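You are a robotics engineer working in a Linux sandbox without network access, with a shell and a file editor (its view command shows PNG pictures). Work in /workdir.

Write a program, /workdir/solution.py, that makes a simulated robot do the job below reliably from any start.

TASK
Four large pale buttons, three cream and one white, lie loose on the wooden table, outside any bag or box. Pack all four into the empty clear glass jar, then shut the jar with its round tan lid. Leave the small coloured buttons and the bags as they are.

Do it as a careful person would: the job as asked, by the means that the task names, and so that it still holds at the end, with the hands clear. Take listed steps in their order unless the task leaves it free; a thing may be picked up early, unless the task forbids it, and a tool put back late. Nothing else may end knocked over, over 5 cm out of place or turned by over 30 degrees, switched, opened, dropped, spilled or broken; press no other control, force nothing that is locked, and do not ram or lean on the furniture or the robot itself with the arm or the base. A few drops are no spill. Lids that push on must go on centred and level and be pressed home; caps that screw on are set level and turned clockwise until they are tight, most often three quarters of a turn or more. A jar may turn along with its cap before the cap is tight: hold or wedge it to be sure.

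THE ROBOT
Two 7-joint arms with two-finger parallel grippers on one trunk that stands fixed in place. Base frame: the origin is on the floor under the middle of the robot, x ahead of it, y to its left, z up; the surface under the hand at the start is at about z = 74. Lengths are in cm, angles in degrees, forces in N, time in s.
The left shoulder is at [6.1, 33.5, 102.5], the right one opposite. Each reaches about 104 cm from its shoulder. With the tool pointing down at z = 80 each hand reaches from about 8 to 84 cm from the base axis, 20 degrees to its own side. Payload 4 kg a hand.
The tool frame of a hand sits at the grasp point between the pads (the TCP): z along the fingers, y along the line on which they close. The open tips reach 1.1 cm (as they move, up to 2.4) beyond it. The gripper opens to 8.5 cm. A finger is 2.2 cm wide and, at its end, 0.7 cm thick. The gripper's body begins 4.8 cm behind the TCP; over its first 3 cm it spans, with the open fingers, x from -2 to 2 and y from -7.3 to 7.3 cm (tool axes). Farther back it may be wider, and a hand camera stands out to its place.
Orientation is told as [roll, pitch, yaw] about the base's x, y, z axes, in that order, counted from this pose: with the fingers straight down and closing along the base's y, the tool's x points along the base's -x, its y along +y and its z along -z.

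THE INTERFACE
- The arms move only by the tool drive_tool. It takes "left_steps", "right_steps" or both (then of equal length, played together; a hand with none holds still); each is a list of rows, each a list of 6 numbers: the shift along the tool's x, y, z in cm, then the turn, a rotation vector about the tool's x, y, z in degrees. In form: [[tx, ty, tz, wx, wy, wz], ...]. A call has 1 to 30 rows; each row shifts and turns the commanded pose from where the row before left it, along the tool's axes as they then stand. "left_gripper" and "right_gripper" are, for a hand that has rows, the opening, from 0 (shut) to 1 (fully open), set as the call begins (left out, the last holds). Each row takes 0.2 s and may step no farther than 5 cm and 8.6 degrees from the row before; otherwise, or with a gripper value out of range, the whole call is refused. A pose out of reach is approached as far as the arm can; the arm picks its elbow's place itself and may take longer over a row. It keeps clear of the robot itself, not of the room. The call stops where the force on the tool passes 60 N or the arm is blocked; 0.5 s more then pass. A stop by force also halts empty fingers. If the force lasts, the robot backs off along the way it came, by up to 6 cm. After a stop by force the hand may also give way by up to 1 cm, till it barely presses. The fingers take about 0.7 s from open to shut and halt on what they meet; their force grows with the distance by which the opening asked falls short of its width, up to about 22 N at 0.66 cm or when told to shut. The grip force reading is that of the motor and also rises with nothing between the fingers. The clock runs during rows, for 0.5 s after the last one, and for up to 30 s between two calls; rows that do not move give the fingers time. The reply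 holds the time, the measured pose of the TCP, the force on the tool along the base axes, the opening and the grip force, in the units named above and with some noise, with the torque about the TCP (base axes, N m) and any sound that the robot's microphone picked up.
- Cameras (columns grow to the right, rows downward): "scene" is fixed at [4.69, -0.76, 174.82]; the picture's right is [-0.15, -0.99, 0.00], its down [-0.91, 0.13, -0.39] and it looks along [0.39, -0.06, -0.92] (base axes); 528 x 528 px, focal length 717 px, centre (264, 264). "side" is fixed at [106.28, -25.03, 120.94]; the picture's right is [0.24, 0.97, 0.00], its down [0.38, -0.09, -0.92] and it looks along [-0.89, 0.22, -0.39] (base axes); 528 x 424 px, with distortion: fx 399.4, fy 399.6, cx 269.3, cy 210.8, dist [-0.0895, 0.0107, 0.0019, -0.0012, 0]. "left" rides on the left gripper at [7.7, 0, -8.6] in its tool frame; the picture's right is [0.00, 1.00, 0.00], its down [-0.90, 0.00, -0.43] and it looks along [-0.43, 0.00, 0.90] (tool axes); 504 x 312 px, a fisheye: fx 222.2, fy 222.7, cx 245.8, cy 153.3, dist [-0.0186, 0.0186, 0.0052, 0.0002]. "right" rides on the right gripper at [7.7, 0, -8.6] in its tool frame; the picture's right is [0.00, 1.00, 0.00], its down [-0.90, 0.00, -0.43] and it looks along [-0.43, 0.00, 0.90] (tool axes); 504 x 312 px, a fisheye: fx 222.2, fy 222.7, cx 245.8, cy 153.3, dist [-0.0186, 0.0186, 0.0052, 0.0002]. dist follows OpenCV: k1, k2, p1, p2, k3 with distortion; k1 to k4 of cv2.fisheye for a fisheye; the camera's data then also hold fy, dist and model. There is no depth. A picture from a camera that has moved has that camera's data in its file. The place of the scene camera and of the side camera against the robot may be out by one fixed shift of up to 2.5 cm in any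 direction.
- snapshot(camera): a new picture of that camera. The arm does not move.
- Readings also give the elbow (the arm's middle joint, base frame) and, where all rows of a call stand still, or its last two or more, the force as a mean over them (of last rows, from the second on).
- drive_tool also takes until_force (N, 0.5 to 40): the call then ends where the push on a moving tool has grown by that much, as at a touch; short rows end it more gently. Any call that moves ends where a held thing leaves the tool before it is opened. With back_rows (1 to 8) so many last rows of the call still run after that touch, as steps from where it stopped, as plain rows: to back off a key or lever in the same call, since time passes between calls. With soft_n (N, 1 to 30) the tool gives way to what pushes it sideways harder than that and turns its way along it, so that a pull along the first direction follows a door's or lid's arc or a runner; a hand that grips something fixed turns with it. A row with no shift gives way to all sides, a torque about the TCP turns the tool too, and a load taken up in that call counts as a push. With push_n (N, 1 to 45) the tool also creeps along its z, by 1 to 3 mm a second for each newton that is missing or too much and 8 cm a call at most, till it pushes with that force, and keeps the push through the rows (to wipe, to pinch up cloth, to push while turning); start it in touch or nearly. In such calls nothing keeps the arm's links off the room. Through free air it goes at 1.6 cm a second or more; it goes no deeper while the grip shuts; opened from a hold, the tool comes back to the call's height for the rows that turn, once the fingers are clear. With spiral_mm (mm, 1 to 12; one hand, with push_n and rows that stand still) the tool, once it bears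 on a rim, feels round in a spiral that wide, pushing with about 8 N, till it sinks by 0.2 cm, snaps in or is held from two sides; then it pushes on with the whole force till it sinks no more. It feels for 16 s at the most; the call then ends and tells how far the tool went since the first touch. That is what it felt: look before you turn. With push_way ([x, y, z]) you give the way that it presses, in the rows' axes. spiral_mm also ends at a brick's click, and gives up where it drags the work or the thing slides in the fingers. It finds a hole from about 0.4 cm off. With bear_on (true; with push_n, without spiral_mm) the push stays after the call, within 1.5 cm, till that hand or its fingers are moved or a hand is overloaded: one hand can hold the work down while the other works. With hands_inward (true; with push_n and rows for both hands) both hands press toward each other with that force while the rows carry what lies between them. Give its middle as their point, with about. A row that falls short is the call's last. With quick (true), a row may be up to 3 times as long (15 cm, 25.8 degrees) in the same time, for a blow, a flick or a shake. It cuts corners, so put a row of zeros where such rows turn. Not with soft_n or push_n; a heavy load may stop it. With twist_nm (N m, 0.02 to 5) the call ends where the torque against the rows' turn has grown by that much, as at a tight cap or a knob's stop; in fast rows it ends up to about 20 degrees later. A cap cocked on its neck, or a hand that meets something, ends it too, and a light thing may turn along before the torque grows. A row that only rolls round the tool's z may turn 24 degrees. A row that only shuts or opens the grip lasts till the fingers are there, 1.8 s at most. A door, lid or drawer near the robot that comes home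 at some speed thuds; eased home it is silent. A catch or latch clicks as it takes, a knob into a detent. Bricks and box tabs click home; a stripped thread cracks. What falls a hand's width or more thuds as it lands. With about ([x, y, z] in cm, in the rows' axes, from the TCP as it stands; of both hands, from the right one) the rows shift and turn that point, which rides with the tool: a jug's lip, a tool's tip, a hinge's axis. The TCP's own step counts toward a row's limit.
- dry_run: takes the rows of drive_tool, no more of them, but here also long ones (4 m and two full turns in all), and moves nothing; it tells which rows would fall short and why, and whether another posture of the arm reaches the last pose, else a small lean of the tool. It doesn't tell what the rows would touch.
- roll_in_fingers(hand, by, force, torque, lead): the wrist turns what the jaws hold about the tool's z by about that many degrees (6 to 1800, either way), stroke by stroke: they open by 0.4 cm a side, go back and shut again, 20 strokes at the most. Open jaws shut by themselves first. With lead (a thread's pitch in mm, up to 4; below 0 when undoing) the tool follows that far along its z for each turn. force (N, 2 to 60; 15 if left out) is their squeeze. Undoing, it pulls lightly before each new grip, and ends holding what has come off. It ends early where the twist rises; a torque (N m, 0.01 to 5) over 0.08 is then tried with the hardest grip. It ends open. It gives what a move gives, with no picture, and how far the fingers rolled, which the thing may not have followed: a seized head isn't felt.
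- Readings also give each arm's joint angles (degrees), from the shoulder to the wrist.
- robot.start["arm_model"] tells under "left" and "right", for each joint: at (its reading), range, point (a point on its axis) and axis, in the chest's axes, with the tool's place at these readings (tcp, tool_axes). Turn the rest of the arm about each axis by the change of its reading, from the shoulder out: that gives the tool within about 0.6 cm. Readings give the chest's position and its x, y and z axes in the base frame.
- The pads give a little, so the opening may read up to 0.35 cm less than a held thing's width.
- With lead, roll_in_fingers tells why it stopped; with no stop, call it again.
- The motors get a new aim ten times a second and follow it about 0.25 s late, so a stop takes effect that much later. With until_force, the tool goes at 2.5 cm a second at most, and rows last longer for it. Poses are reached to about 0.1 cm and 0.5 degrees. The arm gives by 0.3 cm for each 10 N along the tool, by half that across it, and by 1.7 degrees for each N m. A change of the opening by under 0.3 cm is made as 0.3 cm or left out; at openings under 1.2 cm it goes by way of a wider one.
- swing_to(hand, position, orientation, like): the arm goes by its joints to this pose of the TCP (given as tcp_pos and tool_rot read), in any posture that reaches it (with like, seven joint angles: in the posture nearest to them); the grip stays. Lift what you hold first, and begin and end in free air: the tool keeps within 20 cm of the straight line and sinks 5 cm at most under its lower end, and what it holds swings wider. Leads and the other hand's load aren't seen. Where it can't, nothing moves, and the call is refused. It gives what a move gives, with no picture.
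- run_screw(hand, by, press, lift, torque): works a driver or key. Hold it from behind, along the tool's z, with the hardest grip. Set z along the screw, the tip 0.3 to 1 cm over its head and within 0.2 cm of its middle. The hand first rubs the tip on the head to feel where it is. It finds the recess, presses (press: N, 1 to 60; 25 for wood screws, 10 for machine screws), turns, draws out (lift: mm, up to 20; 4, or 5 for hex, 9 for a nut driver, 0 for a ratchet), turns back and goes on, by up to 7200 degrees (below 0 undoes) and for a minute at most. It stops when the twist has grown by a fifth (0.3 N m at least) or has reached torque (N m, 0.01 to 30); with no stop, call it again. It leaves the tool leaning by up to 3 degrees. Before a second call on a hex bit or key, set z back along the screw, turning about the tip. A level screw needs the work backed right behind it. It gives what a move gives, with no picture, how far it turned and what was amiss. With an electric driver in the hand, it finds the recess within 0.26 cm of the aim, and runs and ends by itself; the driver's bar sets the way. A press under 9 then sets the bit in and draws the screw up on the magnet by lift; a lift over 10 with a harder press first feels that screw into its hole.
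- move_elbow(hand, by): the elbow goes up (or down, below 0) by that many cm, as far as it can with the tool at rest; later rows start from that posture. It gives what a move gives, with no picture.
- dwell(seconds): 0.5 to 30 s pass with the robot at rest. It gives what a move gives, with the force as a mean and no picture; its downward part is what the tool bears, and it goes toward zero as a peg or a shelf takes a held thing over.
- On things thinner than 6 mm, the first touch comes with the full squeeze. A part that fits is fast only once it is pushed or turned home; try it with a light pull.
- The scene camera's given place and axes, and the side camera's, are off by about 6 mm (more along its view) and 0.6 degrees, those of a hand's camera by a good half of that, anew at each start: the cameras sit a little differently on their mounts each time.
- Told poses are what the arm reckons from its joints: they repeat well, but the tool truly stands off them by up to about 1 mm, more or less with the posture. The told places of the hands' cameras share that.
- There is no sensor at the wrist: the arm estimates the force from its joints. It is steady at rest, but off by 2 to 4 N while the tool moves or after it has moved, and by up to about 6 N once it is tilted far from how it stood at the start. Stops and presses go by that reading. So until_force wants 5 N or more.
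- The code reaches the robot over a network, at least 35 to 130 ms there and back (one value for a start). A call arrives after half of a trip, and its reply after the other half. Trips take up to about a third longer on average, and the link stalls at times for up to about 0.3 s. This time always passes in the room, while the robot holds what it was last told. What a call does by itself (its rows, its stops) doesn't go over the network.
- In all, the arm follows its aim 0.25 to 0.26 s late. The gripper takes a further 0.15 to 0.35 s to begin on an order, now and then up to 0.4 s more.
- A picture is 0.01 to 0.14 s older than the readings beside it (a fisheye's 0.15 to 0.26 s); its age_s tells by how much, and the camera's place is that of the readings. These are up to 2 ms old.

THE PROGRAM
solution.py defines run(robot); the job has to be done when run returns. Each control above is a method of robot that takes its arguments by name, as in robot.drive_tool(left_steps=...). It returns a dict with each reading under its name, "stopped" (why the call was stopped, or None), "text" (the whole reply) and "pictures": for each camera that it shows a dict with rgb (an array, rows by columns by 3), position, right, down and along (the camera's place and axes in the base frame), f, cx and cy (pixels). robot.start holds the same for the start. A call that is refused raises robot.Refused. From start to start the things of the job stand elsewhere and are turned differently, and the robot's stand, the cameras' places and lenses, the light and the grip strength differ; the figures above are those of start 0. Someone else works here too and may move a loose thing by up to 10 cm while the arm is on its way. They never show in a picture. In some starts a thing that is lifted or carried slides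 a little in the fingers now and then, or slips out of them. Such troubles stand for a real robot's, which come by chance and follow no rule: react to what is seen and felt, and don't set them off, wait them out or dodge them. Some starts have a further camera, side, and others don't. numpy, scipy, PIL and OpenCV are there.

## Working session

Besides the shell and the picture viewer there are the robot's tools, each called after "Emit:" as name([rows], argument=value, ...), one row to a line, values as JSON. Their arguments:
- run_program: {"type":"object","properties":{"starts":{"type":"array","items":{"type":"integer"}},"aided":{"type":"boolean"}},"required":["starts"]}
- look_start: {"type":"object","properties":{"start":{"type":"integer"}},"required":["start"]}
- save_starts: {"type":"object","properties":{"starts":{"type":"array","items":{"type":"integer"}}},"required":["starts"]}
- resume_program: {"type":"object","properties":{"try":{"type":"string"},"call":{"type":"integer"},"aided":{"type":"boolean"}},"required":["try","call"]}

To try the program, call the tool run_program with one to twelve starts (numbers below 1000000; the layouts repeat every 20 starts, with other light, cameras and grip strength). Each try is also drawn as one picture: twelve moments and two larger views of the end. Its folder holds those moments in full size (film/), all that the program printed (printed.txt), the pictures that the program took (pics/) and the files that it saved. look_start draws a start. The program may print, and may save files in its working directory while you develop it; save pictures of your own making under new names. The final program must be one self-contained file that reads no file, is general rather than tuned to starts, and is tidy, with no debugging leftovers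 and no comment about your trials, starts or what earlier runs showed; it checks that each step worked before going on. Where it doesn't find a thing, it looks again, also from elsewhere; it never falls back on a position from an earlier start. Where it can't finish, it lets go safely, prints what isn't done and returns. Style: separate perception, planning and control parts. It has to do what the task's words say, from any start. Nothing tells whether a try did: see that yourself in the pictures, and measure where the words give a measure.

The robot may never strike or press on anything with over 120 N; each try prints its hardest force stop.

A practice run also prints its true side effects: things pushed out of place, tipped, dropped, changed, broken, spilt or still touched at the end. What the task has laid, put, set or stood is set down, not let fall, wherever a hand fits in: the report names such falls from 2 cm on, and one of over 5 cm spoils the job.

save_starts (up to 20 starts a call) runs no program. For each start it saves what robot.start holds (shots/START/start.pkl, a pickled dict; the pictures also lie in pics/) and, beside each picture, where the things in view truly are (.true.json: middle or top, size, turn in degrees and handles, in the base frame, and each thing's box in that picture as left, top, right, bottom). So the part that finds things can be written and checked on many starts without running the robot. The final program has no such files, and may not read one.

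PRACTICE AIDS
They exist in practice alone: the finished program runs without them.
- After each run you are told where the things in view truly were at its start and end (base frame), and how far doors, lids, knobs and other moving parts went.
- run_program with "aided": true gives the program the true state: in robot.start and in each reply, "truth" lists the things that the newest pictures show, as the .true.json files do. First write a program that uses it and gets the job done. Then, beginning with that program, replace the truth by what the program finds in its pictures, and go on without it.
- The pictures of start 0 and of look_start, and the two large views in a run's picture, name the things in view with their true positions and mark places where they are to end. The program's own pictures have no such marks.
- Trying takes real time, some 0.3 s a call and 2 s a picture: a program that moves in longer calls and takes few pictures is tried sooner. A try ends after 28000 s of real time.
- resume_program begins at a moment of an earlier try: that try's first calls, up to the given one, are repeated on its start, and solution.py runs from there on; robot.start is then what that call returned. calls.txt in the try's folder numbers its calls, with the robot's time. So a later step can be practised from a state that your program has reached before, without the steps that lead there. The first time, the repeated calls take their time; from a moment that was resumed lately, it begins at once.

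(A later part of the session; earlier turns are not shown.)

Emit:
run_program(starts=[4,6], aided=true)

```text
start 4: the program ran to its end; ended at 192 s after 120 calls; force stops 0; side effects: none; picture: runs/009_start4/film.png
truly, at the start (base frame, cm): large button middle [57.1, -10.4, 74.2], turned 147.0 degrees; glass storage jar middle [41.5, 12.9, 80.6], turned -136.0 degrees; large button middle [27.1, 2.8, 74.2], turned -27.0 degrees; large button middle [50.1, 4.0, 74.2], turned -2.0 degrees; large button middle [34.5, 28.6, 74.2], turned 96.0 degrees; lid middle [40.0, -23.0, 75.0], turned 90.0 degrees
truly, at the end (base frame, cm): large button middle [41.7, 13.5, 74.6], turned 153.0 degrees; glass storage jar middle [41.5, 12.9, 80.6], turned -136.0 degrees; large button middle [41.0, 11.0, 74.6], turned -13.0 degrees; large button middle [41.6, 12.9, 75.3], turned -17.0 degrees; large button middle [41.8, 12.9, 75.0], turned 89.0 degrees; sack of offcuts middle [66.0, 52.8, 85.4], turned 90.0 degrees; large button middle [30.9, 71.3, 75.3], turned 136.0 degrees; large button middle [31.3, 71.1, 75.0], turned 123.0 degrees; button middle [33.1, 72.0, 74.9], turned 93.0 degrees; large button middle [28.6, 70.6, 75.0], turned 143.0 degrees; large button middle [31.4, 73.9, 75.3], turned 134.0 degrees; lid middle [41.5, 12.9, 87.5], turned 89.0 degrees; button middle [33.1, 74.6, 74.6], turned 163.0 degrees; large button middle [29.1, 73.5, 74.9], turned 161.0 degrees; large button middle [29.3, 74.9, 75.3], turned 133.0 degrees; large button middle [27.1, 73.5, 75.3], turned 153.0 degrees
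The buttons are in the jar and its lid has snapped shut.

start 6: the program ran to its end; ended at 215 s after 131 calls; force stops 0; side effects: none; picture: runs/009_start6/film.png
truly, at the start (base frame, cm): large button middle [70.3, -21.0, 74.2], turned 63.0 degrees; glass storage jar middle [32.6, 9.3, 80.6], turned -28.0 degrees; large button middle [54.4, -21.7, 74.2], turned 0.0 degrees; large button middle [32.9, 35.9, 74.2], turned -43.0 degrees; large button middle [51.7, 25.2, 74.2], turned -81.0 degrees; lid middle [45.0, -18.0, 75.0], turned 90.0 degrees
truly, at the end (base frame, cm): large button middle [32.9, 9.8, 75.0], turned 67.0 degrees; glass storage jar middle [32.6, 9.3, 80.6], turned -28.0 degrees; large button middle [31.6, 7.0, 74.6], turned -47.0 degrees; large button middle [31.9, 9.8, 74.6], turned 147.0 degrees; large button middle [33.5, 8.0, 74.6], turned -170.0 degrees; sack of offcuts middle [71.0, 57.8, 85.4], turned 90.0 degrees; large button middle [36.0, 76.3, 75.3], turned 136.0 degrees; large button middle [36.4, 78.9, 75.3], turned 134.0 degrees; large button middle [34.1, 78.5, 74.9], turned 161.0 degrees
The buttons are in the jar and its lid has snapped shut.
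```

```bash
cd /workdir; wc -l src/p*; grep -v "^ *> \(fit_rim\|jar_shows\|pale\|buttons_in\|fit_held\|spot_lid\|Table.spot\)" runs/009_start6/trace.txt | sed 's/l\[3[0-9.]*, 7[0-9.]*, 7[0-9.]*\]//g' | cut -c1-170 | awk 'NR<=64'; echo ...; grep -v "^ *> \(fit_rim\|jar_shows\|pale\|buttons_in\|fit_held\|spot_lid\|Table.spot\)" runs/009_start6/trace.txt | tail -62 | cut -c1-210
```

```text
   29 src/p0_head.py
   69 src/p1_view.py
  119 src/p2_circle.py
   40 src/p3_lid.py
  160 src/p4_find.py
  176 src/p5_plan.py
  161 src/p6_arm.py
  407 src/p7_job.py
 1161 total
#1 drive l t3 [44.03, 50.04, 107.93] [0.0, 0.0, 44.8] F[-0.3, -1.3, -0.5] op8.53 j7 154  
#2 drive r t6 [44.01, -50.07, 107.99] [0.0, 0.0, -45.0] F[-0.3, 0.1, 0.4] op8.53 j7 166  
#3 swing r t11 [44.0, -50.0, 108.03] [0.0, 0.1, -45.2] F[0.8, -0.2, -0.1] op8.53 j7 133  
> Table.survey  0
  #4 drive l t14 [29.98, 14.93, 107.98] [-0.2, 0.0, -12.7] F[-1.0, 0.2, 0.6] op8.53 j7 157  
  pic 0 l[70.3, -21.0, 74.2] g[32.6, 9.3, 80.6] l[54.4, -21.7, 74.2] l[32.9, 35.9, 74.2] l[51.7, 25.2, 74.2]
  #6 drive l t15 [45.12, 15.04, 107.93] [0.2, 0.2, 0.0] F[0.9, 0.0, -0.5] op8.53 j7 141  
  pic 1 l[70.3, -21.0, 74.2] g[32.6, 9.3, 80.6] l[54.4, -21.7, 74.2] l[32.9, 35.9, 74.2] l[51.7, 25.2, 74.2]
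  #8 drive l t17 [60.05, 14.97, 107.93] [0.1, 0.0, 6.0] F[-0.4, -0.6, -0.7] op8.53 j7 143  
  pic 2 l[70.3, -21.0, 74.2] g[32.6, 9.3, 80.6] l[54.4, -21.7, 74.2] l[32.9, 35.9, 74.2] l[51.7, 25.2, 74.2]
  #10 drive l t20 [44.0, 50.03, 107.99] [-0.2, 0.1, 45.0] F[-0.9, -0.2, -0.3] op8.53 j7 152  
  #11 drive r t22 [29.81, -15.04, 107.87] [-0.2, 0.1, 13.2] F[0.9, -0.6, 0.7] op8.53 j7 147  
  pic 3 l[70.3, -21.0, 74.2] g[32.6, 9.3, 80.6] l[54.4, -21.7, 74.2] l[32.9, 35.9, 74.2] l[51.7, 25.2, 74.2] l[45.0, -18.0, 75.0]      
  #13 drive r t24 [44.96, -15.07, 107.94] [0.1, -0.1, 0.5] F[1.6, -0.8, 1.5] op8.53 j7 133  
  pic 4 l[70.3, -21.0, 74.2] g[32.6, 9.3, 80.6] l[54.4, -21.7, 74.2] l[32.9, 35.9, 74.2] l[51.7, 25.2, 74.2] l[45.0, -18.0, 75.0]      
  #15 drive r t26 [59.91, -14.96, 107.96] [0.1, -0.1, -5.7] F[0.3, 0.8, 1.1] op8.53 j7 138  
  pic 5 l[70.3, -21.0, 74.2] g[32.6, 9.3, 80.6] l[54.4, -21.7, 74.2] l[32.9, 35.9, 74.2] l[51.7, 25.2, 74.2] l[45.0, -18.0, 75.0] 
< Table.survey None
= jar [32.4  9.2] lid Thing[ 44.75 -18.    76.  ] buttons (Thing[ 54.3 -21.9  74.4], Thing[ 70.18 -21.08  74.4 ], Thing[51.64 25.3  74.4 ], Thing[32.77 35.93 74.4 ]) pack
> Table.visit_jar  right
  #17 drive r t34 [38.34, 9.07, 107.93] [-0.2, -0.2, -1.4] F[1.8, -0.3, 0.4] op8.53 j7 106  
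  #18 drive r t36 [38.41, 9.06, 92.73] [0.2, 0.0, -1.5] F[1.2, 0.7, 0.9] op8.53 j7 100  
  pic 6 l[70.3, -21.0, 74.2] g[32.6, 9.3, 80.6] l[54.4, -21.7, 74.2] l[32.9, 35.9, 74.2] l[51.7, 25.2, 74.2] l[45.0, -18.0, 75.0] 
  < fit_rim [32.47  9.29]
< Table.visit_jar view6
> Packer.pick  right Thing[ 54.3 -21.9  74.4] Pose[ 54.3  -21.9   76.29 -36.46   0.  ]
  #20 drive r t39 [54.21, -21.95, 92.7] [0.0, -0.1, -36.4] F[1.5, -0.1, -0.8] op3.36 j7 106  
  pic 7 l[70.3, -21.0, 74.2] g[32.6, 9.3, 80.6] l[54.4, -21.7, 74.2] l[32.9, 35.9, 74.2] l[51.7, 25.2, 74.2] l[45.0, -18.0, 75.0]
  < Table.spot_button [ 54.27 -21.6 ]
  #22 drive r t45 [54.19, -21.58, 79.32] [-0.1, -0.2, -36.3] F[0.9, -0.5, 1.8] op3.36 j7 98  
  pic 8 l[70.3, -21.0, 74.2] g[32.6, 9.3, 80.6] l[54.4, -21.7, 74.2] l[32.9, 35.9, 74.2] l[51.7, 25.2, 74.2] l[45.0, -18.0, 75.0]
  < Table.spot_button [ 54.41 -21.67]
  > Packer.pinch right Pose[ 54.41 -21.67  76.29 -36.46   0.  ] 0.22
    #24 drive r t46 [54.34, -21.63, 77.55] [-0.1, -0.2, -36.4] F[0.2, 0.8, 1.0] op3.36 j7 97  
    #25 drive r t49 [54.35, -21.71, 76.33] [-0.1, -0.1, -36.3] F[-0.3, 0.9, 2.3] op3.36 j7 96 the force on the tool changed by as much 
    #26 drive r t50 [54.37, -21.71, 76.33] [-0.1, -0.2, -36.3] F[0.0, 1.1, 1.5] op3.36 j7 96  
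    #27 drive r t51 [54.39, -21.66, 76.41] [0.0, -0.2, -36.3] F[0.5, 0.6, 3.6] op2.09 j7 96  
  < Packer.pinch True
< Packer.pick True
> Packer.deliver  right
  #28 drive r t53 [54.45, -21.67, 92.75] [0.0, -0.2, -36.4] F[1.7, 1.0, 1.5] op2.09 j7 106  
  > Table.visit_jar  right
    #29 drive r t55 [37.71, 6.23, 92.76] [0.1, 0.2, -31.5] F[-0.1, -0.2, 1.4] op2.09 j7 74  
    pic 9 l[70.3, -21.0, 74.2] g[32.6, 9.3, 80.6] l[37.7, 6.2, 90.5] l[32.9, 35.9, 74.2] l[51.7, 25.2, 74.2] l[45.0, -18.0, 75.0]  
    < fit_rim [32.44  9.36]
  < Table.visit_jar view9
  #31 drive r t57 [32.51, 9.42, 91.24] [0.1, 0.2, -31.5] F[1.8, 0.3, 0.7] op2.09 j7 66  
  #32 drive r t60 [32.52, 9.38, 85.83] [0.1, 0.2, -31.5] F[1.0, -0.5, 1.7] op2.09 j7 63  
  pic 10 l[70.3, -21.0, 74.2] g[32.6, 9.3, 80.6] l[32.5, 9.4, 83.6] l[32.9, 35.9, 74.2] l[51.7, 25.2, 74.2] l[45.0, -18.0, 75.0]    
  < jar_shows True
  #34 drive r t61 [32.53, 9.39, 85.85] [0.1, 0.1, -31.5] F[1.1, -0.5, 1.7] op2.65 j7 63  
  > Packer.count_in  right
    > Table.visit_jar  right
      #35 drive r t63 [32.49, 9.42, 92.78] [0.2, 0.1, -31.5] F[0.8, -0.2, 0.8] op2.65 j7 66  
      #36 drive r t64 [37.61, 6.23, 92.68] [0.1, 0.2, -31.5] F[0.9, 0.6, 1.3] op2.65 j7 73  
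      pic 11 l[70.3, -21.0, 74.2] g[32.6, 9.3, 80.6]  l[32.9, 35.9, 74.2] l[51.7, 25.2, 74.2] l[45.0, -18.0, 75.0]   
      < fit_rim [32.5   9.35]
    < Table.visit_jar view11
    < pale_area 8.23
    < buttons_in_jar 1
  < Packer.count_in None
< Packer.deliver None
#38 drive r t66 [37.61, 6.3, 102.08] [-0.3, 0.1, -31.5] F[1.3, -1.5, 1.1] op2.65 j7 77  
#39 drive r t70 [43.89, -50.04, 107.94] [0.1, 0.1, -45.1] F[0.7, 0.9, 0.2] op8.53 j7 146  
...
    > Table.visit_jar  right
      #101 drive r t168 [32.47, 9.49, 92.76] [-0.4, -0.1, -41.6] F[1.0, 1.0, 0.3] op2.65 j7 61  
      #102 drive r t170 [37.0, 5.43, 92.66] [0.0, -0.1, -41.6] F[1.5, -0.1, 0.2] op2.65 j7 67  
      pic 26 l[32.8, 9.8, 75.0] g[32.6, 9.3, 80.6] l[31.6, 7.0, 74.6] l[31.9, 9.8, 74.6] l[33.5, 8.0, 74.6] l[45.0, -18.0, 75.0] l[36.0, 76.3, 75.3]
      < fit_rim [32.51  9.33]
    < Table.visit_jar view26
    < pale_area 21.01
    < buttons_in_jar 1
  < Packer.count_in None
< Packer.deliver None
> Closer.next_step 
  #104 drive r t172 [44.75, -17.98, 92.73] [0.0, 0.2, -28.2] F[0.8, 1.2, 0.9] op8.53 j7 108  
  pic 27 l[32.8, 9.8, 75.0] g[32.6, 9.3, 80.6] l[31.6, 7.0, 74.6] l[31.9, 9.8, 74.6] l[33.5, 8.0, 74.6] l[45.0, -18.0, 75.0] l[36.0, 76.3, 75.3]
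  < spot_lid ([ 44.91 -17.94  75.83], [-0.  0.  1.], 1.00)
  > Closer.pick  right Pose[ 44.75 -18.    76.05 -28.09   0.  ]
    #106 drive r t178 [45.09, -17.9, 79.14] [-0.1, 0.2, -28.2] F[0.5, 0.7, 1.1] op8.53 j7 98  
    pic 28 l[32.8, 9.8, 75.0] g[32.6, 9.3, 80.6] l[31.6, 7.0, 74.6] l[31.9, 9.8, 74.6] l[33.5, 8.0, 74.6] l[45.0, -18.0, 75.0]
    < spot_lid ([ 44.88 -17.94  75.98], [ 0. -0.  1.], 1.00)
    #108 drive r t180 [45.0, -17.92, 78.07] [-0.1, 0.2, -28.2] F[1.5, 0.7, 1.3] op8.53 j7 97  
    #109 drive r t181 [44.92, -17.93, 78.1] [-0.1, 0.1, -28.2] F[1.7, 0.6, 1.1] op8.53 j7 96  
    #110 drive r t183 [44.89, -17.88, 76.09] [-0.1, 0.2, -28.2] F[1.1, 0.3, 0.8] op8.53 j7 95  
    #111 drive r t185 [44.88, -17.9, 76.16] [0.0, -0.4, -28.2] F[-0.3, 0.9, 4.0] op7.97 j7 94  
  < Closer.pick True
  > Closer.deliver  right
    #112 drive r t187 [44.85, -17.85, 92.72] [-0.1, -0.5, -28.2] F[-0.7, -0.3, 0.4] op7.97 j7 107  
    > Table.visit_jar  right (0)
      #113 drive r t189 [37.55, 6.22, 92.66] [0.2, 0.1, -31.0] F[0.3, -0.3, 0.6] op7.97 j7 77  
      pic 29 l[32.8, 9.8, 75.0] g[32.6, 9.3, 80.6] l[31.6, 7.0, 74.6] l[31.9, 9.8, 74.6] l[33.5, 8.0, 74.6] l[37.7, 6.1, 91.5] l[36.0, 76.3, 75.3]
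      < fit_rim [32.48  9.37]
    < Table.visit_jar view29
    > Closer.seat right view29 [32.48  9.37]
 [ 0.52  0.86  0.  ]
 [ 0.    0.   -1. 
      < fit_held_lid ([37.6   6.21 92.45], [0.01 0.   1.  ], 0.94)
      #115 drive r t190 [32.38, 9.33, 91.1] [0.1, 0.0, -31.0] F[0.5, 0.0, 0.2] op7.97 j7 69  
      #116 drive r t192 [32.38, 9.38, 90.17] [0.1, 0.0, -31.0] F[0.0, -1.6, 0.8] op7.97 j7 69  
      #117 drive r t192 [32.46, 9.39, 90.17] [0.1, 0.0, -31.0] F[-0.7, -1.5, 0.4] op7.97 j7 69  
      #118 drive r t196 [32.51, 9.39, 88.61] [0.1, 0.0, -31.1] F[0.1, 0.4, 2.7] op7.97 j7 68 the force on the tool changed by as much 
      pic 30 l[32.9, 9.8, 75.0] g[32.6, 9.3, 80.6] l[31.6, 7.0, 74.6] l[31.9, 9.8, 74.6] l[33.5, 8.0, 74.6] l[32.6, 9.3, 87.5] l[36.0, 76.3, 75.3] l[36.4, 78.9, 75.3] l[34.1, 78.5, 74.9]
 [ 0.52  0.86  0.  ]
 [-0.    0.   -1. 
      < fit_held_lid ([32.54  9.39 88.41], [0. 0. 1.], 0.85)
    < Closer.seat True
    #120 drive r t197 [32.51, 9.4, 88.61] [0.1, 0.0, -31.0] F[0.3, 0.7, 2.1] op8.53 j7 68  
  < Closer.deliver None
< Closer.next_step False
> Closer.next_step 
  #121 drive r t198 [32.49, 9.42, 92.68] [0.2, 0.0, -31.0] F[0.9, -0.4, 0.6] op8.53 j7 70  
  #122 drive r t200 [32.46, 9.32, 92.67] [-0.2, 0.2, 8.4] F[1.9, 0.8, 0.9] op8.53 j7 104  
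  pic 31 l[32.9, 9.8, 75.0] g[32.6, 9.3, 80.6] l[31.6, 7.0, 74.6] l[31.9, 9.8, 74.6] l[33.5, 8.0, 74.6] l[32.6, 9.3, 87.5] l[36.0, 76.3, 75.3] l[33.6, 75.5, 75.0] l[36.4, 78.9, 75.3] l[34.1, 78.5, 74.9]
  < spot_lid ([32.51  9.3  88.41], [ 0.01 -0.    1.  ], 0.93)
  > Closer.press  right ([32.51  9.3  88.41], [ 0.01 -0.    1.  ], 0.93)
    #124 drive r t202 [32.46, 9.32, 92.69] [-0.2, 0.1, 8.4] F[1.9, 0.8, 0.9] op0.00 j7 104  
    #125 drive r t204 [32.48, 9.34, 92.29] [-0.3, 0.1, 8.4] F[1.3, 0.8, 0.9] op0.00 j7 104  
    #126 drive r t206 [32.48, 9.33, 90.91] [-0.3, 0.1, 8.4] F[0.4, -0.3, 2.0] op0.00 j7 103 the force on the tool changed by as much 
    #127 drive r t208 [32.45, 9.34, 90.78] [-0.2, 0.0, 8.4] F[-0.5, -2.7, 14.6] op0.00 j7 103  ['heard: snap']
    #128 drive r t209 [32.53, 9.33, 91.99] [0.2, 0.3, 8.4] F[2.2, 1.5, 0.8] op0.00 j7 104  
    #129 drive r t210 [32.45, 9.28, 92.71] [-0.2, -0.3, 8.4] F[1.8, 1.6, -0.3] op0.00 j7 104  
  < Closer.press True
< Closer.next_step True
#130 drive r t211 [32.41, 9.22, 101.98] [0.0, -0.4, 8.4] F[2.2, -0.3, -0.3] op0.00 j7 108  
#131 drive r t215 [44.08, -50.01, 108.03] [0.1, 0.0, -44.9] F[1.1, -0.4, 1.2] op8.53 j7 149  
```

```bash
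cd /workdir; ls; wc -l src/*.py; cat src/p0_head.py src/p1_view.py src/p2_circle.py src/p3_lid.py
```

```text
build.sh
cam.py
dev
explib.py
final.py
mont.py
pics
runs
shots
solution.py
src
start0
v
viewlog.py
  155 src/a_aided.py
  115 src/a_head.py
   29 src/p0_head.py
   69 src/p1_view.py
  119 src/p2_circle.py
   40 src/p3_lid.py
  160 src/p4_find.py
  176 src/p5_plan.py
  161 src/p6_arm.py
  407 src/p7_job.py
 1431 total
"""Pack the four loose pale buttons into the glass jar and press its lid home.

Lengths are in cm, angles in degrees and forces in N, in the robot's base frame.
"""
from collections import namedtuple

import cv2
import numpy as np
from scipy.ndimage import gaussian_filter1d, map_coordinates, maximum_filter
from scipy.spatial.transform import Rotation

TABLE_Z = 74.0
WORKSPACE = np.array([[12.0, -66.0], [100.0, 58.0]])
BUTTON_COUNT = 4
BUTTON_RADIUS, BUTTON_HEIGHT = 1.02, 0.4
JAR_RADIUS, JAR_HEIGHT = 4.0, 13.1
LID_RADIUS, LID_HEIGHT, LID_FLANGE = 3.95, 2.0, 1.25
BUTTON_Z = TABLE_Z + BUTTON_HEIGHT / 2
RIM_Z = TABLE_Z + JAR_HEIGHT
LID_Z = TABLE_Z + LID_HEIGHT
SHUT_Z = RIM_Z + LID_FLANGE

FULL_OPENING = 8.53
PAD_WIDTH, PAD_THICKNESS, PAD_INSET = 2.1, 0.75, 0.1


def tip_reach(opening):
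    """How far the fingertips reach beyond the TCP."""
    return float(np.interp(opening, [0, 2.0, 3.3, 6.0, 8.0, FULL_OPENING], [2.38, 2.38, 2.3, 1.9, 1.3, 1.1]))


# ---------------------------------------------------------------- perception

Circle = namedtuple('Circle', 'centre radius support')
Edge = namedtuple('Edge', 'weights least')  # what the inside has more of in red, green and blue; least contrast

BUTTON_EDGE = Edge((0.0, 0.0, 1.0), 0.15)
LID_EDGE = Edge((0.0, 0.2, 1.0), 0.08)
RIM_EDGE = Edge((-0.6, -0.4, 0.0), 0.03)
PAD_EDGE = Edge((-0.6, -0.4, 0.0), 0.15)
ANY_EDGE = Edge(None, 0.08)


def directions(count):
    angles = np.arange(count) * 2 * np.pi / count
    return np.stack([np.cos(angles), np.sin(angles)], axis=1)


def grid(low, high, cell):
    return np.stack(np.meshgrid(*(np.arange(a, b + cell / 2, cell) for a, b in zip(low, high)), indexing='ij'), axis=-1)


def at_height(xy, z):
    xy = np.asarray(xy, float)
    return np.concatenate([xy, np.broadcast_to(z, xy.shape[:-1])[..., None]], axis=-1)


def distance(a, b):
    return float(np.linalg.norm(np.asarray(a)[:2] - np.asarray(b)[:2]))


class View:
    """A picture, as logarithms of its colours, with the model of its camera."""

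    def __init__(self, picture):
        self.picture = picture
        self.image = np.log(np.asarray(picture['rgb'], np.float32) + 12)
        self.position = np.array(picture['position'], float)
        self.axes = np.array([picture['right'], picture['down'], picture['along']], float)

    def project(self, points):
        """Columns and rows of the points; NaN for those that the picture cannot show."""
        lens = self.picture
        x, y, z = np.moveaxis((points - self.position) @ self.axes.T, -1, 0)
        off_axis = np.arctan2(np.hypot(x, y), z)
        if lens.get('model') == 'fisheye':
            bent = off_axis * np.polyval(np.r_[lens['dist'][::-1], 1.0], off_axis ** 2)
            scale = bent / np.maximum(np.hypot(x, y), 1e-9)
            x, y, shown = x * scale, y * scale, off_axis < 1.08
        else:
            x, y, shown = x / np.maximum(z, 1e-6), y / np.maximum(z, 1e-6), off_axis < 0.8
            if lens.get('dist') is not None:
                k1, k2, p1, p2, k3 = lens['dist']
                r2 = x * x + y * y
                scale = 1 + r2 * (k1 + r2 * (k2 + r2 * k3))
                x, y = (x * scale + 2 * p1 * x * y + p2 * (r2 + 2 * x * x),
                        y * scale + p1 * (r2 + 2 * y * y) + 2 * p2 * x * y)
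        pixels = np.stack([lens['f'] * x + lens['cx'], lens.get('fy', lens['f']) * y + lens['cy']], axis=-1)
        return np.where(shown[..., None], pixels, np.nan)

    def sample(self, points):
        """The log colours at a two-dimensional array of points; NaN where out of sight."""
        pixels = np.nan_to_num(self.project(points), nan=-9.0).astype(np.float32)
        return cv2.remap(self.image, pixels, None, cv2.INTER_LINEAR,
                         borderMode=cv2.BORDER_CONSTANT, borderValue=(np.nan,) * 3)

    def pixel_size(self, point):
        return float(np.linalg.norm(point - self.position)) / self.picture['f']


class Plan:
    """A rectangle of a level plane as one camera sees it, drawn as from straight above."""

    def __init__(self, view, low, high, z, cell):
        self.view, self.z, self.cell = view, z, cell
        self.points = grid(low, high, cell)
        self.colours = view.sample(at_height(self.points, z))

    def shifted(self, layer, offset):
        """The layer's value at this offset from every cell."""
        shift = np.float32([[1, 0, offset[1] / self.cell], [0, 1, offset[0] / self.cell]])
        return cv2.warpAffine(layer, shift, layer.shape[1::-1], flags=cv2.INTER_LINEAR | cv2.WARP_INVERSE_MAP,
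                              borderMode=cv2.BORDER_CONSTANT, borderValue=(np.nan,) * 3)

    def ring(self, layer, radius, count):
        return np.stack([self.shifted(layer, radius * way) for way in directions(count)])

    def outline(self, weights, radius, gap, count):
        """For every cell as a circle's middle and every direction: inside less outside."""
        layer = self.colours @ np.float32(weights)
        return self.ring(layer, radius - gap, count) - self.ring(layer, radius + gap, count)


def peaks(score, points, spacing, least):
    """The local maxima of a map as (score, place), the best first."""
    score = np.nan_to_num(score, nan=-9.0)
    rows, columns = np.nonzero((score == maximum_filter(score, spacing)) & (score > least))
    return sorted(((float(score[i, j]), points[i, j]) for i, j in zip(rows, columns)), key=lambda peak: -peak[0])


def edge_step(view, points, normals, terms, spreads, edge, pixels):
    """One robust step of fitting an outline to the edges within so many pixels of its points.

    terms tell how far each unknown moves each point along its normal. Returns the change of
    the unknowns and the share of the points that then lie on an edge.
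    """
    pixel = view.pixel_size(points.mean(axis=0))
    steps = np.arange(-pixels - 3, pixels + 3.1, 0.25)
    profile = np.exp(view.sample(points[:, None] + pixel * steps[None, :, None] * normals[:, None]))
    fall = -12 * gaussian_filter1d(profile, 3.5, axis=1, order=1) / profile.mean(axis=(1, 2))[:, None, None]
    fall = np.nan_to_num(np.linalg.norm(fall, axis=2) if edge.weights is None else fall @ np.asarray(edge.weights))
    best = (fall * np.exp(-0.5 * (steps / pixels) ** 2)).argmax(axis=1)
    offsets, strength = pixel * steps[best], fall[np.arange(len(best)), best]
    trust = np.clip(strength / edge.least - 0.5, 0, 1)
    change, stiffness = np.zeros(len(spreads)), np.diag((pixel / np.asarray(spreads)) ** 2)
    for scale in (pixels, 1.5, 0.9, 0.7):
        weight = trust / (1 + ((offsets - terms @ change) / (scale * pixel)) ** 2) ** 2
        change = np.linalg.solve(terms.T * weight @ terms + stiffness, terms.T @ (weight * offsets))
    return change, float(np.mean((np.abs(offsets - terms @ change) < pixel) & (strength > edge.least)))


def fit_circle(view, xy, z, radius, edge):
    """Fit a level circle to the edge that runs near the given one."""
    ways = directions(72)
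    state = np.r_[xy[:2], radius]
    for pixels in (4, 2.5, 2):
        points = at_height(state[:2] + state[2] * ways, z)
        change, support = edge_step(view, points, at_height(ways, 0.0), np.c_[ways, np.ones(len(ways))],
                                    (1, 1, 1), edge, pixels)
        state = state + change
    return Circle(state[:2], state[2], support)


def outline_normals(view, points, tangents):
    """Unit vectors square to the outline and to the line of sight."""
    normals = np.cross(tangents, points - view.position)
    return normals / np.linalg.norm(normals, axis=-1, keepdims=True)


def fit_rigid(view, points, tangents, pivot, spreads, edge, reaches):
    """The shift, and the turn about the pivot, that lay an outline on the picture's edges."""
    shift, turn = np.zeros(3), Rotation.identity()
    for pixels in reaches:
        levers = turn.apply(points - pivot)
        moved = pivot + shift + levers
        normals = outline_normals(view, moved, turn.apply(tangents))
        change, support = edge_step(view, moved, normals, np.c_[normals, np.cross(levers, normals)],
                                    spreads, edge, pixels)
        shift, turn = shift + change[:3], Rotation.from_rotvec(change[3:]) * turn
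    return shift, turn, support


def pad_outline(opening):
    """Points and tangents, in the tool's axes, of the finger pads' outline as the hand camera sees it."""
    half, tip, side = opening / 2, tip_reach(opening) - PAD_INSET, PAD_WIDTH / 2
    corners = np.array([[side, half + PAD_THICKNESS, tip - 0.7], [side, half + PAD_THICKNESS, tip],
                        [side, half, tip], [-side, half, tip], [-side, half, tip - 2.8]])
    points, tangents = [], []
    for first, last, count in zip(corners, corners[1:], (4, 8, 12, 14)):
        points += [first + share * (last - first) for share in np.linspace(0.2, 0.8, count)]
        tangents += [first - last] * count
    mirror = np.array([1, -1, 1])
    return np.vstack([points, points * mirror]), np.vstack([tangents, tangents * -mirror])


class HandCamera:
    """A hand's camera: its mount in the tool's axes, first as told, then as the fingers show it."""

    def __init__(self, picture, tcp, axes):
        told = View(picture)
        self.place, self.axes = (told.position - tcp) @ axes, told.axes @ axes
        self.calibrated = False

    def view(self, picture, tcp, axes):
        view = View(picture)
        view.position, view.axes = tcp + axes @ self.place, self.axes @ axes.T
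        return view

    def calibrate(self, pictures, opening):
        """Fit the mount to pictures of the same fingers before different grounds."""
        blend = {**pictures[0], 'rgb': np.mean([picture['rgb'] for picture in pictures], axis=0)}
        view = self.view(blend, np.zeros(3), np.eye(3))
        shift, turn, support = fit_rigid(view, *pad_outline(opening), self.place,
                                         (0.8, 0.8, 0.8, 0.006, 1e-5, 0.006), PAD_EDGE, (10, 6, 3, 2, 2))
        if support > 0.7:
            self.place, self.axes = self.place - turn.inv().apply(shift), self.axes @ turn.as_matrix()
            self.calibrated = True


LidPose = namedtuple('LidPose', 'top axis support')


def lid_outline(view, top):
    """Points and tangents of a level lid's top edge, and of its flange's lower edge where that shows."""
    ways = at_height(directions(90), 0.0)
    facing = ways @ (view.position - top) > LID_RADIUS + 1.0
    points = top + LID_RADIUS * np.vstack([ways, ways[facing] - [0, 0, LID_FLANGE / LID_RADIUS]])
    return points, np.cross([0, 0, 1], np.vstack([ways, ways[facing]]))


def fit_lid(view, top, shifts, tilts):
    """The lid's pose near a level one with its top at this point; it may be shifted and tilted as listed."""
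    points, tangents = lid_outline(view, top)
    gap = 1.5 * view.pixel_size(top)
    best = (-1.0, None, None)
    for tilt in tilts:
        turn = Rotation.from_rotvec(tilt, degrees=True)
        tried = top + shifts[:, None] + turn.apply(points - top)
        across = gap * outline_normals(view, tried, turn.apply(tangents))
        contrast = np.linalg.norm(view.sample(tried + across) - view.sample(tried - across), axis=2)
        scores = np.nan_to_num(np.tanh(contrast / 0.25)).mean(axis=1)
        if scores.max() > best[0]:
            best = (scores.max(), top + shifts[scores.argmax()], turn)
    _, middle, turn = best
    shift, more, support = fit_rigid(view, middle + turn.apply(points - top), turn.apply(tangents), middle,
                                     (0.5, 0.5, 0.5, 0.005, 0.005, 1e-5), ANY_EDGE, (3, 2, 2))
    return LidPose(middle + shift, (more * turn).apply([0, 0, 1]), support)


def lattice(*ranges):
    return np.stack(np.meshgrid(*ranges, indexing='ij'), axis=-1).reshape(-1, len(ranges))


def fit_held_lid(view, tcp, axes):
    """The pose of the lid in the fingers, where it may have slid or swung between the pads."""
    shifts = lattice(np.arange(-1.2, 1.21, 0.1), [0.0], np.arange(-0.6, 1.81, 0.15)) @ axes.T
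    return fit_lid(view, tcp, shifts, np.arange(-20, 21, 4)[:, None] * axes[:, 1])
```

```bash
cd /workdir; cat src/p4_find.py src/p5_plan.py
```

```text
def square(xy, half):
    return np.asarray(xy)[:2] - half, np.asarray(xy)[:2] + half


def woodiness(colours):
    """Near 1 for the table's orange, near 0 for grey, pale, dark and otherwise coloured things."""
    red, green, blue = np.moveaxis(colours, -1, 0)
    return np.nan_to_num(np.clip((red - blue - 0.35) / 0.2, 0, 1) * np.clip((green - blue - 0.15) / 0.15, 0, 1)
                         * (red > green - 0.03) * (red > 4.3))


def jar_outline(view, places):
    """For each place, points on the silhouette of a jar standing there, and their outward directions."""
    away = places - view.position[:2]
    bearing = np.arctan2(away[:, 1], away[:, 0])[:, None]
    flank = np.arccos(np.maximum(-JAR_RADIUS / (np.linalg.norm(away, axis=1) + 1e-6), -1))[:, None]
    arc, heights = np.linspace(-0.9, 0.9, 10), np.linspace(TABLE_Z + 1, RIM_Z - 1, 7)
    overhead = flank > 3.1
    angles = bearing + np.hstack([flank * arc, np.pi + np.where(overhead, np.pi, np.pi - flank) * arc,
                                  np.repeat(flank, len(heights), axis=1), np.repeat(-flank, len(heights), axis=1)])
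    z = np.where(overhead, RIM_Z, np.r_[[RIM_Z] * len(arc), [TABLE_Z] * len(arc), heights, heights])
    ways = np.stack([np.cos(angles), np.sin(angles)], axis=-1)
    return at_height(places[:, None] + JAR_RADIUS * ways, z), at_height(ways, 0.0)


def jar_evidence(view, places):
    """How much of the silhouette at each place shows as glass does: the same wood, a little darker."""
    scores = []
    for part in np.array_split(places, len(places) // 4000 + 1):
        points, ways = jar_outline(view, part)
        gap = 1.3 * np.linalg.norm(points - view.position, axis=2, keepdims=True) / view.picture['f']
        inside, outside = view.sample(points - gap * ways), view.sample(points + gap * ways)
        darker = np.nan_to_num(outside - inside)
        shade = darker[..., :2].mean(axis=2)
        plain = (np.abs(darker[..., 2] - shade) < 0.3) & (np.abs(shade) < 0.5)
        scores.append((np.tanh(shade / 0.06) * plain * woodiness(outside)).mean(axis=1))
    return np.concatenate(scores)


def find_jar(views, low, high, cell=0.4):
    """Likely places of the jar as (score, place), the best first."""
    places = grid(low, high, cell)
    scores = np.sort([jar_evidence(view, places.reshape(-1, 2)) for view in views], axis=0)
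    return peaks(scores[-3:].mean(axis=0).reshape(places.shape[:2]), places, int(3 / cell), 0.25)


def jar_shows(view, xy):
    """Whether this view shows the jar at this place."""
    return jar_evidence(view, grid(*square(xy, 0.5), 0.1).reshape(-1, 2)).max() > 0.4


def fit_rim(view, xy):
    """The middle of the jar's rim, seen from about straight above this place; None if it is not there."""
    for score, place in find_jar([view], *square(xy, 3.5), cell=0.1)[:1]:
        rim = fit_circle(view, place, RIM_Z, JAR_RADIUS, RIM_EDGE)
        if score > 0.5 and rim.support > 0.5 and abs(rim.radius - JAR_RADIUS) < 0.15:
            return rim.centre
    return None


def lid_evidence(plan):
    """How much each cell looks like the lid's middle: an even tan disc with an edge all round."""
    edge = np.nan_to_num(np.tanh(plan.outline(LID_EDGE.weights, LID_RADIUS, 0.45, 24) / 0.2)).mean(axis=0)
    face = plan.ring(plan.colours, 2.6, 12)
    red, green, blue = np.moveaxis(face.mean(axis=0), -1, 0)
    tan = (red - blue > 0.25) & (red > green - 0.02) & (red - green < 0.35)
    return edge * tan * np.nan_to_num(np.clip(2 - face.std(axis=0).max(axis=-1) / 0.12, 0, 1))


def find_lid(views, low, high, z=LID_Z):
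    """Likely places of the lid as (score, place), the best first."""
    plans = [Plan(view, low, high, z, 0.25) for view in views]
    scores = np.sort([lid_evidence(plan) for plan in plans], axis=0)
    return peaks(scores[-2:].mean(axis=0), plans[0].points, 13, 0.5)


def spot_lid(view, xy, reach, z=LID_Z):
    """The pose of a lid that lies within reach of this place with its top at about z; None if there is none."""
    for _, place in find_lid([view], *square(xy, reach + LID_RADIUS + 1), z)[:3]:
        steps = np.arange(-0.6, 0.61, 0.1)
        lid = fit_lid(view, at_height(place, z), lattice(steps, steps, np.arange(-0.6, 0.61, 0.3)), np.zeros((1, 3)))
        if lid.support > 0.6 and abs(lid.top[2] - z) < 1.0:
            return lid
    return None


def pale_discs(view, low, high, z):
    """Pale round things of a large button's size as (contrast, circle), the clearest first."""
    plan = Plan(view, low, high, z, 0.2)
    blue = cv2.GaussianBlur(plan.colours[..., 2], (5, 5), 0.8)
    contrast = np.sort(np.nan_to_num(plan.ring(blue, 0.62, 12) - plan.ring(blue, 1.55, 12)), axis=0)
    discs = []
    for score, xy in peaks(contrast[1:4].mean(axis=0), plan.points, 9, 0.15)[:60]:
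        circle = fit_circle(view, xy, z, BUTTON_RADIUS, BUTTON_EDGE)
        red, _, blue = np.median(view.sample(at_height(circle.centre + 0.6 * directions(24), z)[None])[0], axis=0)
        if 0.9 < circle.radius / BUTTON_RADIUS < 1.14 and circle.support > 0.8 and -0.2 < red - blue < 0.5:
            discs.append((score, circle))
    return discs


def find_buttons(view, low, high):
    """Large pale buttons that lie by themselves on the wood, as (score, place)."""
    found = []
    for score, circle in pale_discs(view, low, high, BUTTON_Z):
        around = circle.centre + np.array([1.7, 2.5])[:, None, None] * directions(24)
        wood = woodiness(view.sample(at_height(around, TABLE_Z))).mean()
        if wood > 0.4:
            found.append((score * wood * circle.support ** 4, circle.centre))
    return found


def merge_sightings(sightings, least):
    """Add up the scores of sightings at one place; each place is that of its clearest sighting."""
    merged = []
    for score, xy in sorted(sightings, key=lambda sighting: -sighting[0]):
        same = next((entry for entry in merged if distance(entry[1], xy) < 1.4), None)
        if same is None:
            merged.append([score, xy])
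        else:
            same[0] += score
    return sorted((entry for entry in merged if entry[0] > least), key=lambda entry: -entry[0])


def buttons_in_jar(view, jar):
    """How many buttons surely lie in the jar; some may hide others."""
    discs = pale_discs(view, *square(jar, JAR_RADIUS + 1.5), BUTTON_Z + 0.5)
    inside = [(score, circle.centre) for score, circle in discs if distance(circle.centre, jar) < JAR_RADIUS - 0.9]
    return len(merge_sightings(inside, 0.25))


def pale_area(view, jar):
    """The area of the jar's floor, in square cm, that something pale covers."""
    plan = Plan(view, *square(jar, JAR_RADIUS), BUTTON_Z + 0.5, 0.1)
    floor = np.linalg.norm(plan.points - jar, axis=-1) < JAR_RADIUS - 0.3
    return float(np.sum(floor & (plan.colours[..., 0] - plan.colours[..., 2] < 0.45)) * plan.cell ** 2)


class WoodMap:
    """Where bare table has been seen; everywhere else something may be in the way."""

    CELL = 0.5

    def __init__(self):
        self.points = grid(*WORKSPACE, self.CELL)
        self.wood = np.zeros(self.points.shape[:2])
        self.busy = 1 - self.wood

    def add(self, views, buttons):
        for view in views:
            self.wood = np.maximum(self.wood, woodiness(view.sample(at_height(self.points, TABLE_Z))))
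        for xy in buttons:
            self.wood[np.linalg.norm(self.points - xy, axis=-1) < BUTTON_RADIUS + 0.6] = 1.0
        self.busy = cv2.GaussianBlur(1 - self.wood, (0, 0), 1.2 / self.CELL)

    def clutter(self, points):
        """The share of these points that are not over bare table."""
        cells = (points[:, :2] - WORKSPACE[0]) / self.CELL
        return float(map_coordinates(self.busy, cells.T, order=1, cval=1.0).mean())


# ------------------------------------------------------------------ planning

Pose = namedtuple('Pose', 'position yaw lean')  # lean: the tool's turn about the line on which the fingers close
Choice = namedtuple('Choice', 'cost pose')
Cylinder = namedtuple('Cylinder', 'xy radius top')

HOVER_Z = RIM_Z + 5.6  # the hand and what it holds pass over the jar
SURVEY_Z = TABLE_Z + 34.0
PINCH_OPENING = 3.4
RELEASE_OPENING = 2.6
RELEASE_DEPTH = 3.6  # of the fingertips under the rim; any deeper, the knuckles would meet it
OVERLOOKED = np.array([6.0, 0.0, 5.6])  # where, in the tool's axes, the hand camera sees a rim best
LEANS = (0, -4, 4, -8, 8, -12, 12, -16, 16, -20, 20, -24, 24, -28, 28, -32, 32)
SURVEYS = (((30, 15, 25), (45, 15, 25), (60, 15, 25)),  # x, distance to the arm's side, yaw from the bearing
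           ((32, 38, 100), (50, 38, 100), (67, 36, 100), (68, 17, 100)),
           ((24, 8, 170), (42, 8, 170), (60, 8, 170), (62, 30, 170), (36, 30, 170)))


def tool_axes(yaw, lean=0.0, roll=0.0):
    return Rotation.from_euler('xyz', [roll, lean, yaw], degrees=True).as_matrix() * [-1, 1, -1]


def at_z(pose, z):
    return pose._replace(position=at_height(pose.position[:2], z))


def raised(pose, by):
    return at_z(pose, pose.position[2] + by)


def pose_with(tool_point, place, yaw, lean):
    """The pose that brings a point given in the tool's axes to this place."""
    return Pose(place - tool_axes(yaw, lean) @ tool_point, yaw, lean)


def overlook(xy, z, yaw, lean):
    """The pose from which the hand camera looks down on this place."""
    pose = pose_with(OVERLOOKED, at_height(xy, z), yaw, lean)
    return at_z(pose, max(pose.position[2], HOVER_Z))


class Reach:
    """What one arm can reach: a shell round its shoulder for the wrist, and the yaws of its last joint."""

    def __init__(self, start, side):
        model = start['arm_model'][side]
        joints = np.array(model['point'])
        upper, fore = np.linalg.norm(joints[3] - joints[1]), np.linalg.norm(joints[5] - joints[3])
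        self.sign = 1 if side == 'left' else -1
        self.shoulder = np.array(start['chest position']) + joints[1] @ np.array(start['chest axes'])
        self.hand = np.linalg.norm(model['tcp'] - joints[5])
        self.longest, self.shortest = np.sqrt(
            upper ** 2 + fore ** 2 + 2 * upper * fore * np.cos(np.radians(model['range'][3])))

    def margin(self, pose):
        span = np.linalg.norm(pose.position - self.hand * tool_axes(pose.yaw, pose.lean)[:, 2] - self.shoulder)
        return min(span - self.shortest, self.longest - span)

    def yaw(self, xy, turn):
        """The yaw that is turned outward by so much from the arm's bearing to this place."""
        return np.degrees(np.arctan2(xy[1] - self.shoulder[1], xy[0] - self.shoulder[0])) + self.sign * turn

    def viewpoint(self, xy, turn):
        """A pose high over this place, or as near to it as the arm gets."""
        pose = Pose(at_height(xy, SURVEY_Z), self.yaw(xy, turn), 0.0)
        away = at_height(pose.position[:2] - self.shoulder[:2], 0.0)
        poses = (pose._replace(position=pose.position - share * away) for share in np.arange(0, 0.6, 0.02))
        return next((nearer for nearer in poses if self.margin(nearer) > 2.0), pose)

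    def survey(self, level):
        return [self.viewpoint((x, self.sign * y), turn) for x, y, turn in SURVEYS[level]]

    def park(self):
        return Pose(np.array([44.0, self.sign * 50.0, SURVEY_Z]), self.sign * 45.0, 0.0)

    def choose(self, xy, leans, build, cost, liked_yaw=None):
        """The cheapest way of working at a place. build(yaw, lean) gives the poses, the working one first."""
        liked_yaw = self.yaw(xy, 50) if liked_yaw is None else liked_yaw
        best = Choice(np.inf, None)
        for lean in leans:
            for yaw in self.yaw(xy, np.arange(20, 281, 10)):
                price = 0.3 * abs(lean) + abs(yaw - liked_yaw) / 100
                if price < best.cost:
                    poses = build(yaw, lean)
                    margin = min(self.margin(pose) for pose in poses + [at_z(poses[0], HOVER_Z)])
                    price += (0.3 * max(0.0, 3 - margin) + cost(poses[0])) if margin > 0.8 else np.inf
                    if price < best.cost:
                        best = Choice(price, poses[0])
        return best


def finger_points(opening):
    half, tip = opening / 2, tip_reach(opening)
    return lattice([-1.1, 0, 1.1], [-half - 0.8, -half, half, half + 0.8], tip - np.array([0, 1, 2, 3.3]))


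def body_points(opening):
    """Points on the links, knuckles, housing and camera of a hand, in the tool's axes."""
    half, tip = opening / 2, tip_reach(opening)
    links, knuckle = half + np.array([0, 1.5, 3.1]), min(7.4, 6.2 + half / 4)
    return np.vstack([
        lattice([-1.5, 0, 1.5], np.r_[links, -links], tip - np.array([3.9, 5.0])),
        lattice([-2, 0, 2], np.linspace(-knuckle, knuckle, 11), [-5, -7, -9.5]),
        *(at_height(3.9 * directions(18), z) for z in (-9.8, -12, -14)),
        lattice([-5.7, -4.5, -3.2], [-2, 0, 2], [-8.1, -10, -12.2]),
        lattice([5, 6.8, 8.5, 10.2], [-1.4, 1.4], [-8.3, -10, -12.5])])


def crowding(pose, opening, cylinders, wood):
    """What it costs to bring the hand straight down to this pose; infinite if it would meet a known thing."""
    axes = tool_axes(pose.yaw, pose.lean)
    fingers, body = (pose.position + part(opening) @ axes.T for part in (finger_points, body_points))
    points = np.vstack([fingers, body])
    gap = min((np.maximum(np.linalg.norm(points[:, :2] - thing.xy, axis=1) - thing.radius,
                          points[:, 2] - thing.top).min() for thing in cylinders), default=np.inf)
    if gap < 0.4:
        return np.inf
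    return 2.5 * max(0.0, 1.5 - gap) + 6 * wood.clutter(fingers) + 3 * wood.clutter(body)


def sameness(pose, failed):
    """What it costs to close the fingers along nearly the same line as in tries that failed."""
    return sum(3 * np.cos(np.radians(pose.yaw - yaw)) ** 8 for yaw in failed)


def pinch_pose(xy, yaw, lean):
    """The pose at which the fingertips stand on the table on either side of a button."""
    axes = tool_axes(yaw, lean)
    downhill = -np.sign(lean) * axes[:, 0]
    inset = min(1.1, 0.08 / abs(np.tan(np.radians(lean)))) if lean else 0.0
    corner = at_height(xy + inset * downhill[:2], TABLE_Z)
    return Pose(corner - 1.1 * downhill - tip_reach(PINCH_OPENING) * axes[:, 2], yaw, lean)


def plan_pinch(reach, xy, cylinders, wood, failed=(), leans=LEANS):
    return reach.choose(xy, leans, lambda yaw, lean: [pinch_pose(xy, yaw, lean)],
                        lambda pose: crowding(pose, PINCH_OPENING, cylinders, wood) + sameness(pose, failed))


def release_pose(jar, yaw, lean):
    return pose_with(np.array([0, 0, tip_reach(RELEASE_OPENING)]), at_height(jar, RIM_Z - RELEASE_DEPTH), yaw, lean)


def plan_at_jar(reach, jar, liked_yaw=None, leans=LEANS[:9]):
    """A pose in the jar's mouth whose yaw and lean also allow the look into the jar."""
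    return reach.choose(jar, leans, lambda yaw, lean: [release_pose(jar, yaw, lean), overlook(jar, RIM_Z, yaw, lean)],
                        lambda pose: 0.0, liked_yaw)


def lid_grip_pose(top, yaw, lean):
    """The pose at which the open fingers span the lid's flange and end at its lower edge."""
    return pose_with(np.array([0, 0, 0.05]), top, yaw, lean)


def plan_lid_grip(reach, top, cylinders, wood, failed=(), leans=LEANS[:9]):
    return reach.choose(top[:2], leans, lambda yaw, lean: [lid_grip_pose(top, yaw, lean)],
                        lambda pose: crowding(pose, FULL_OPENING, cylinders, wood) + sameness(pose, failed))


def press_pose(top, yaw, lean):
    """The pose at which the lowest part of the shut fingertips touches this point."""
    return pose_with(np.array([-1.1 * np.sign(round(lean)), 0, tip_reach(0.0)]), top, yaw, lean)


def free_place(reaches, near, cylinders, wood):
    """A place on bare table, clear of the other things, that both arms reach with ease."""
    def price(xy):
        pose = Pose(at_height(xy, LID_Z), 0.0, 0.0)
        margin = min(reach.margin(at_z(pose, z)) for reach in reaches for z in (LID_Z, HOVER_Z))
        room = min(distance(xy, thing.xy) - thing.radius - (thing.top - TABLE_Z) / 2 for thing in cylinders)
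        clutter = wood.clutter(np.vstack([xy + radius * directions(12) for radius in (2, 5, 8)]))
        return 5 * max(0.0, 4 - margin) + 5 * max(0.0, 8 - room) + 100 * clutter + distance(xy, near) / 10

    return min(grid((26, -24), (66, 24), 2.0).reshape(-1, 2), key=price)
```

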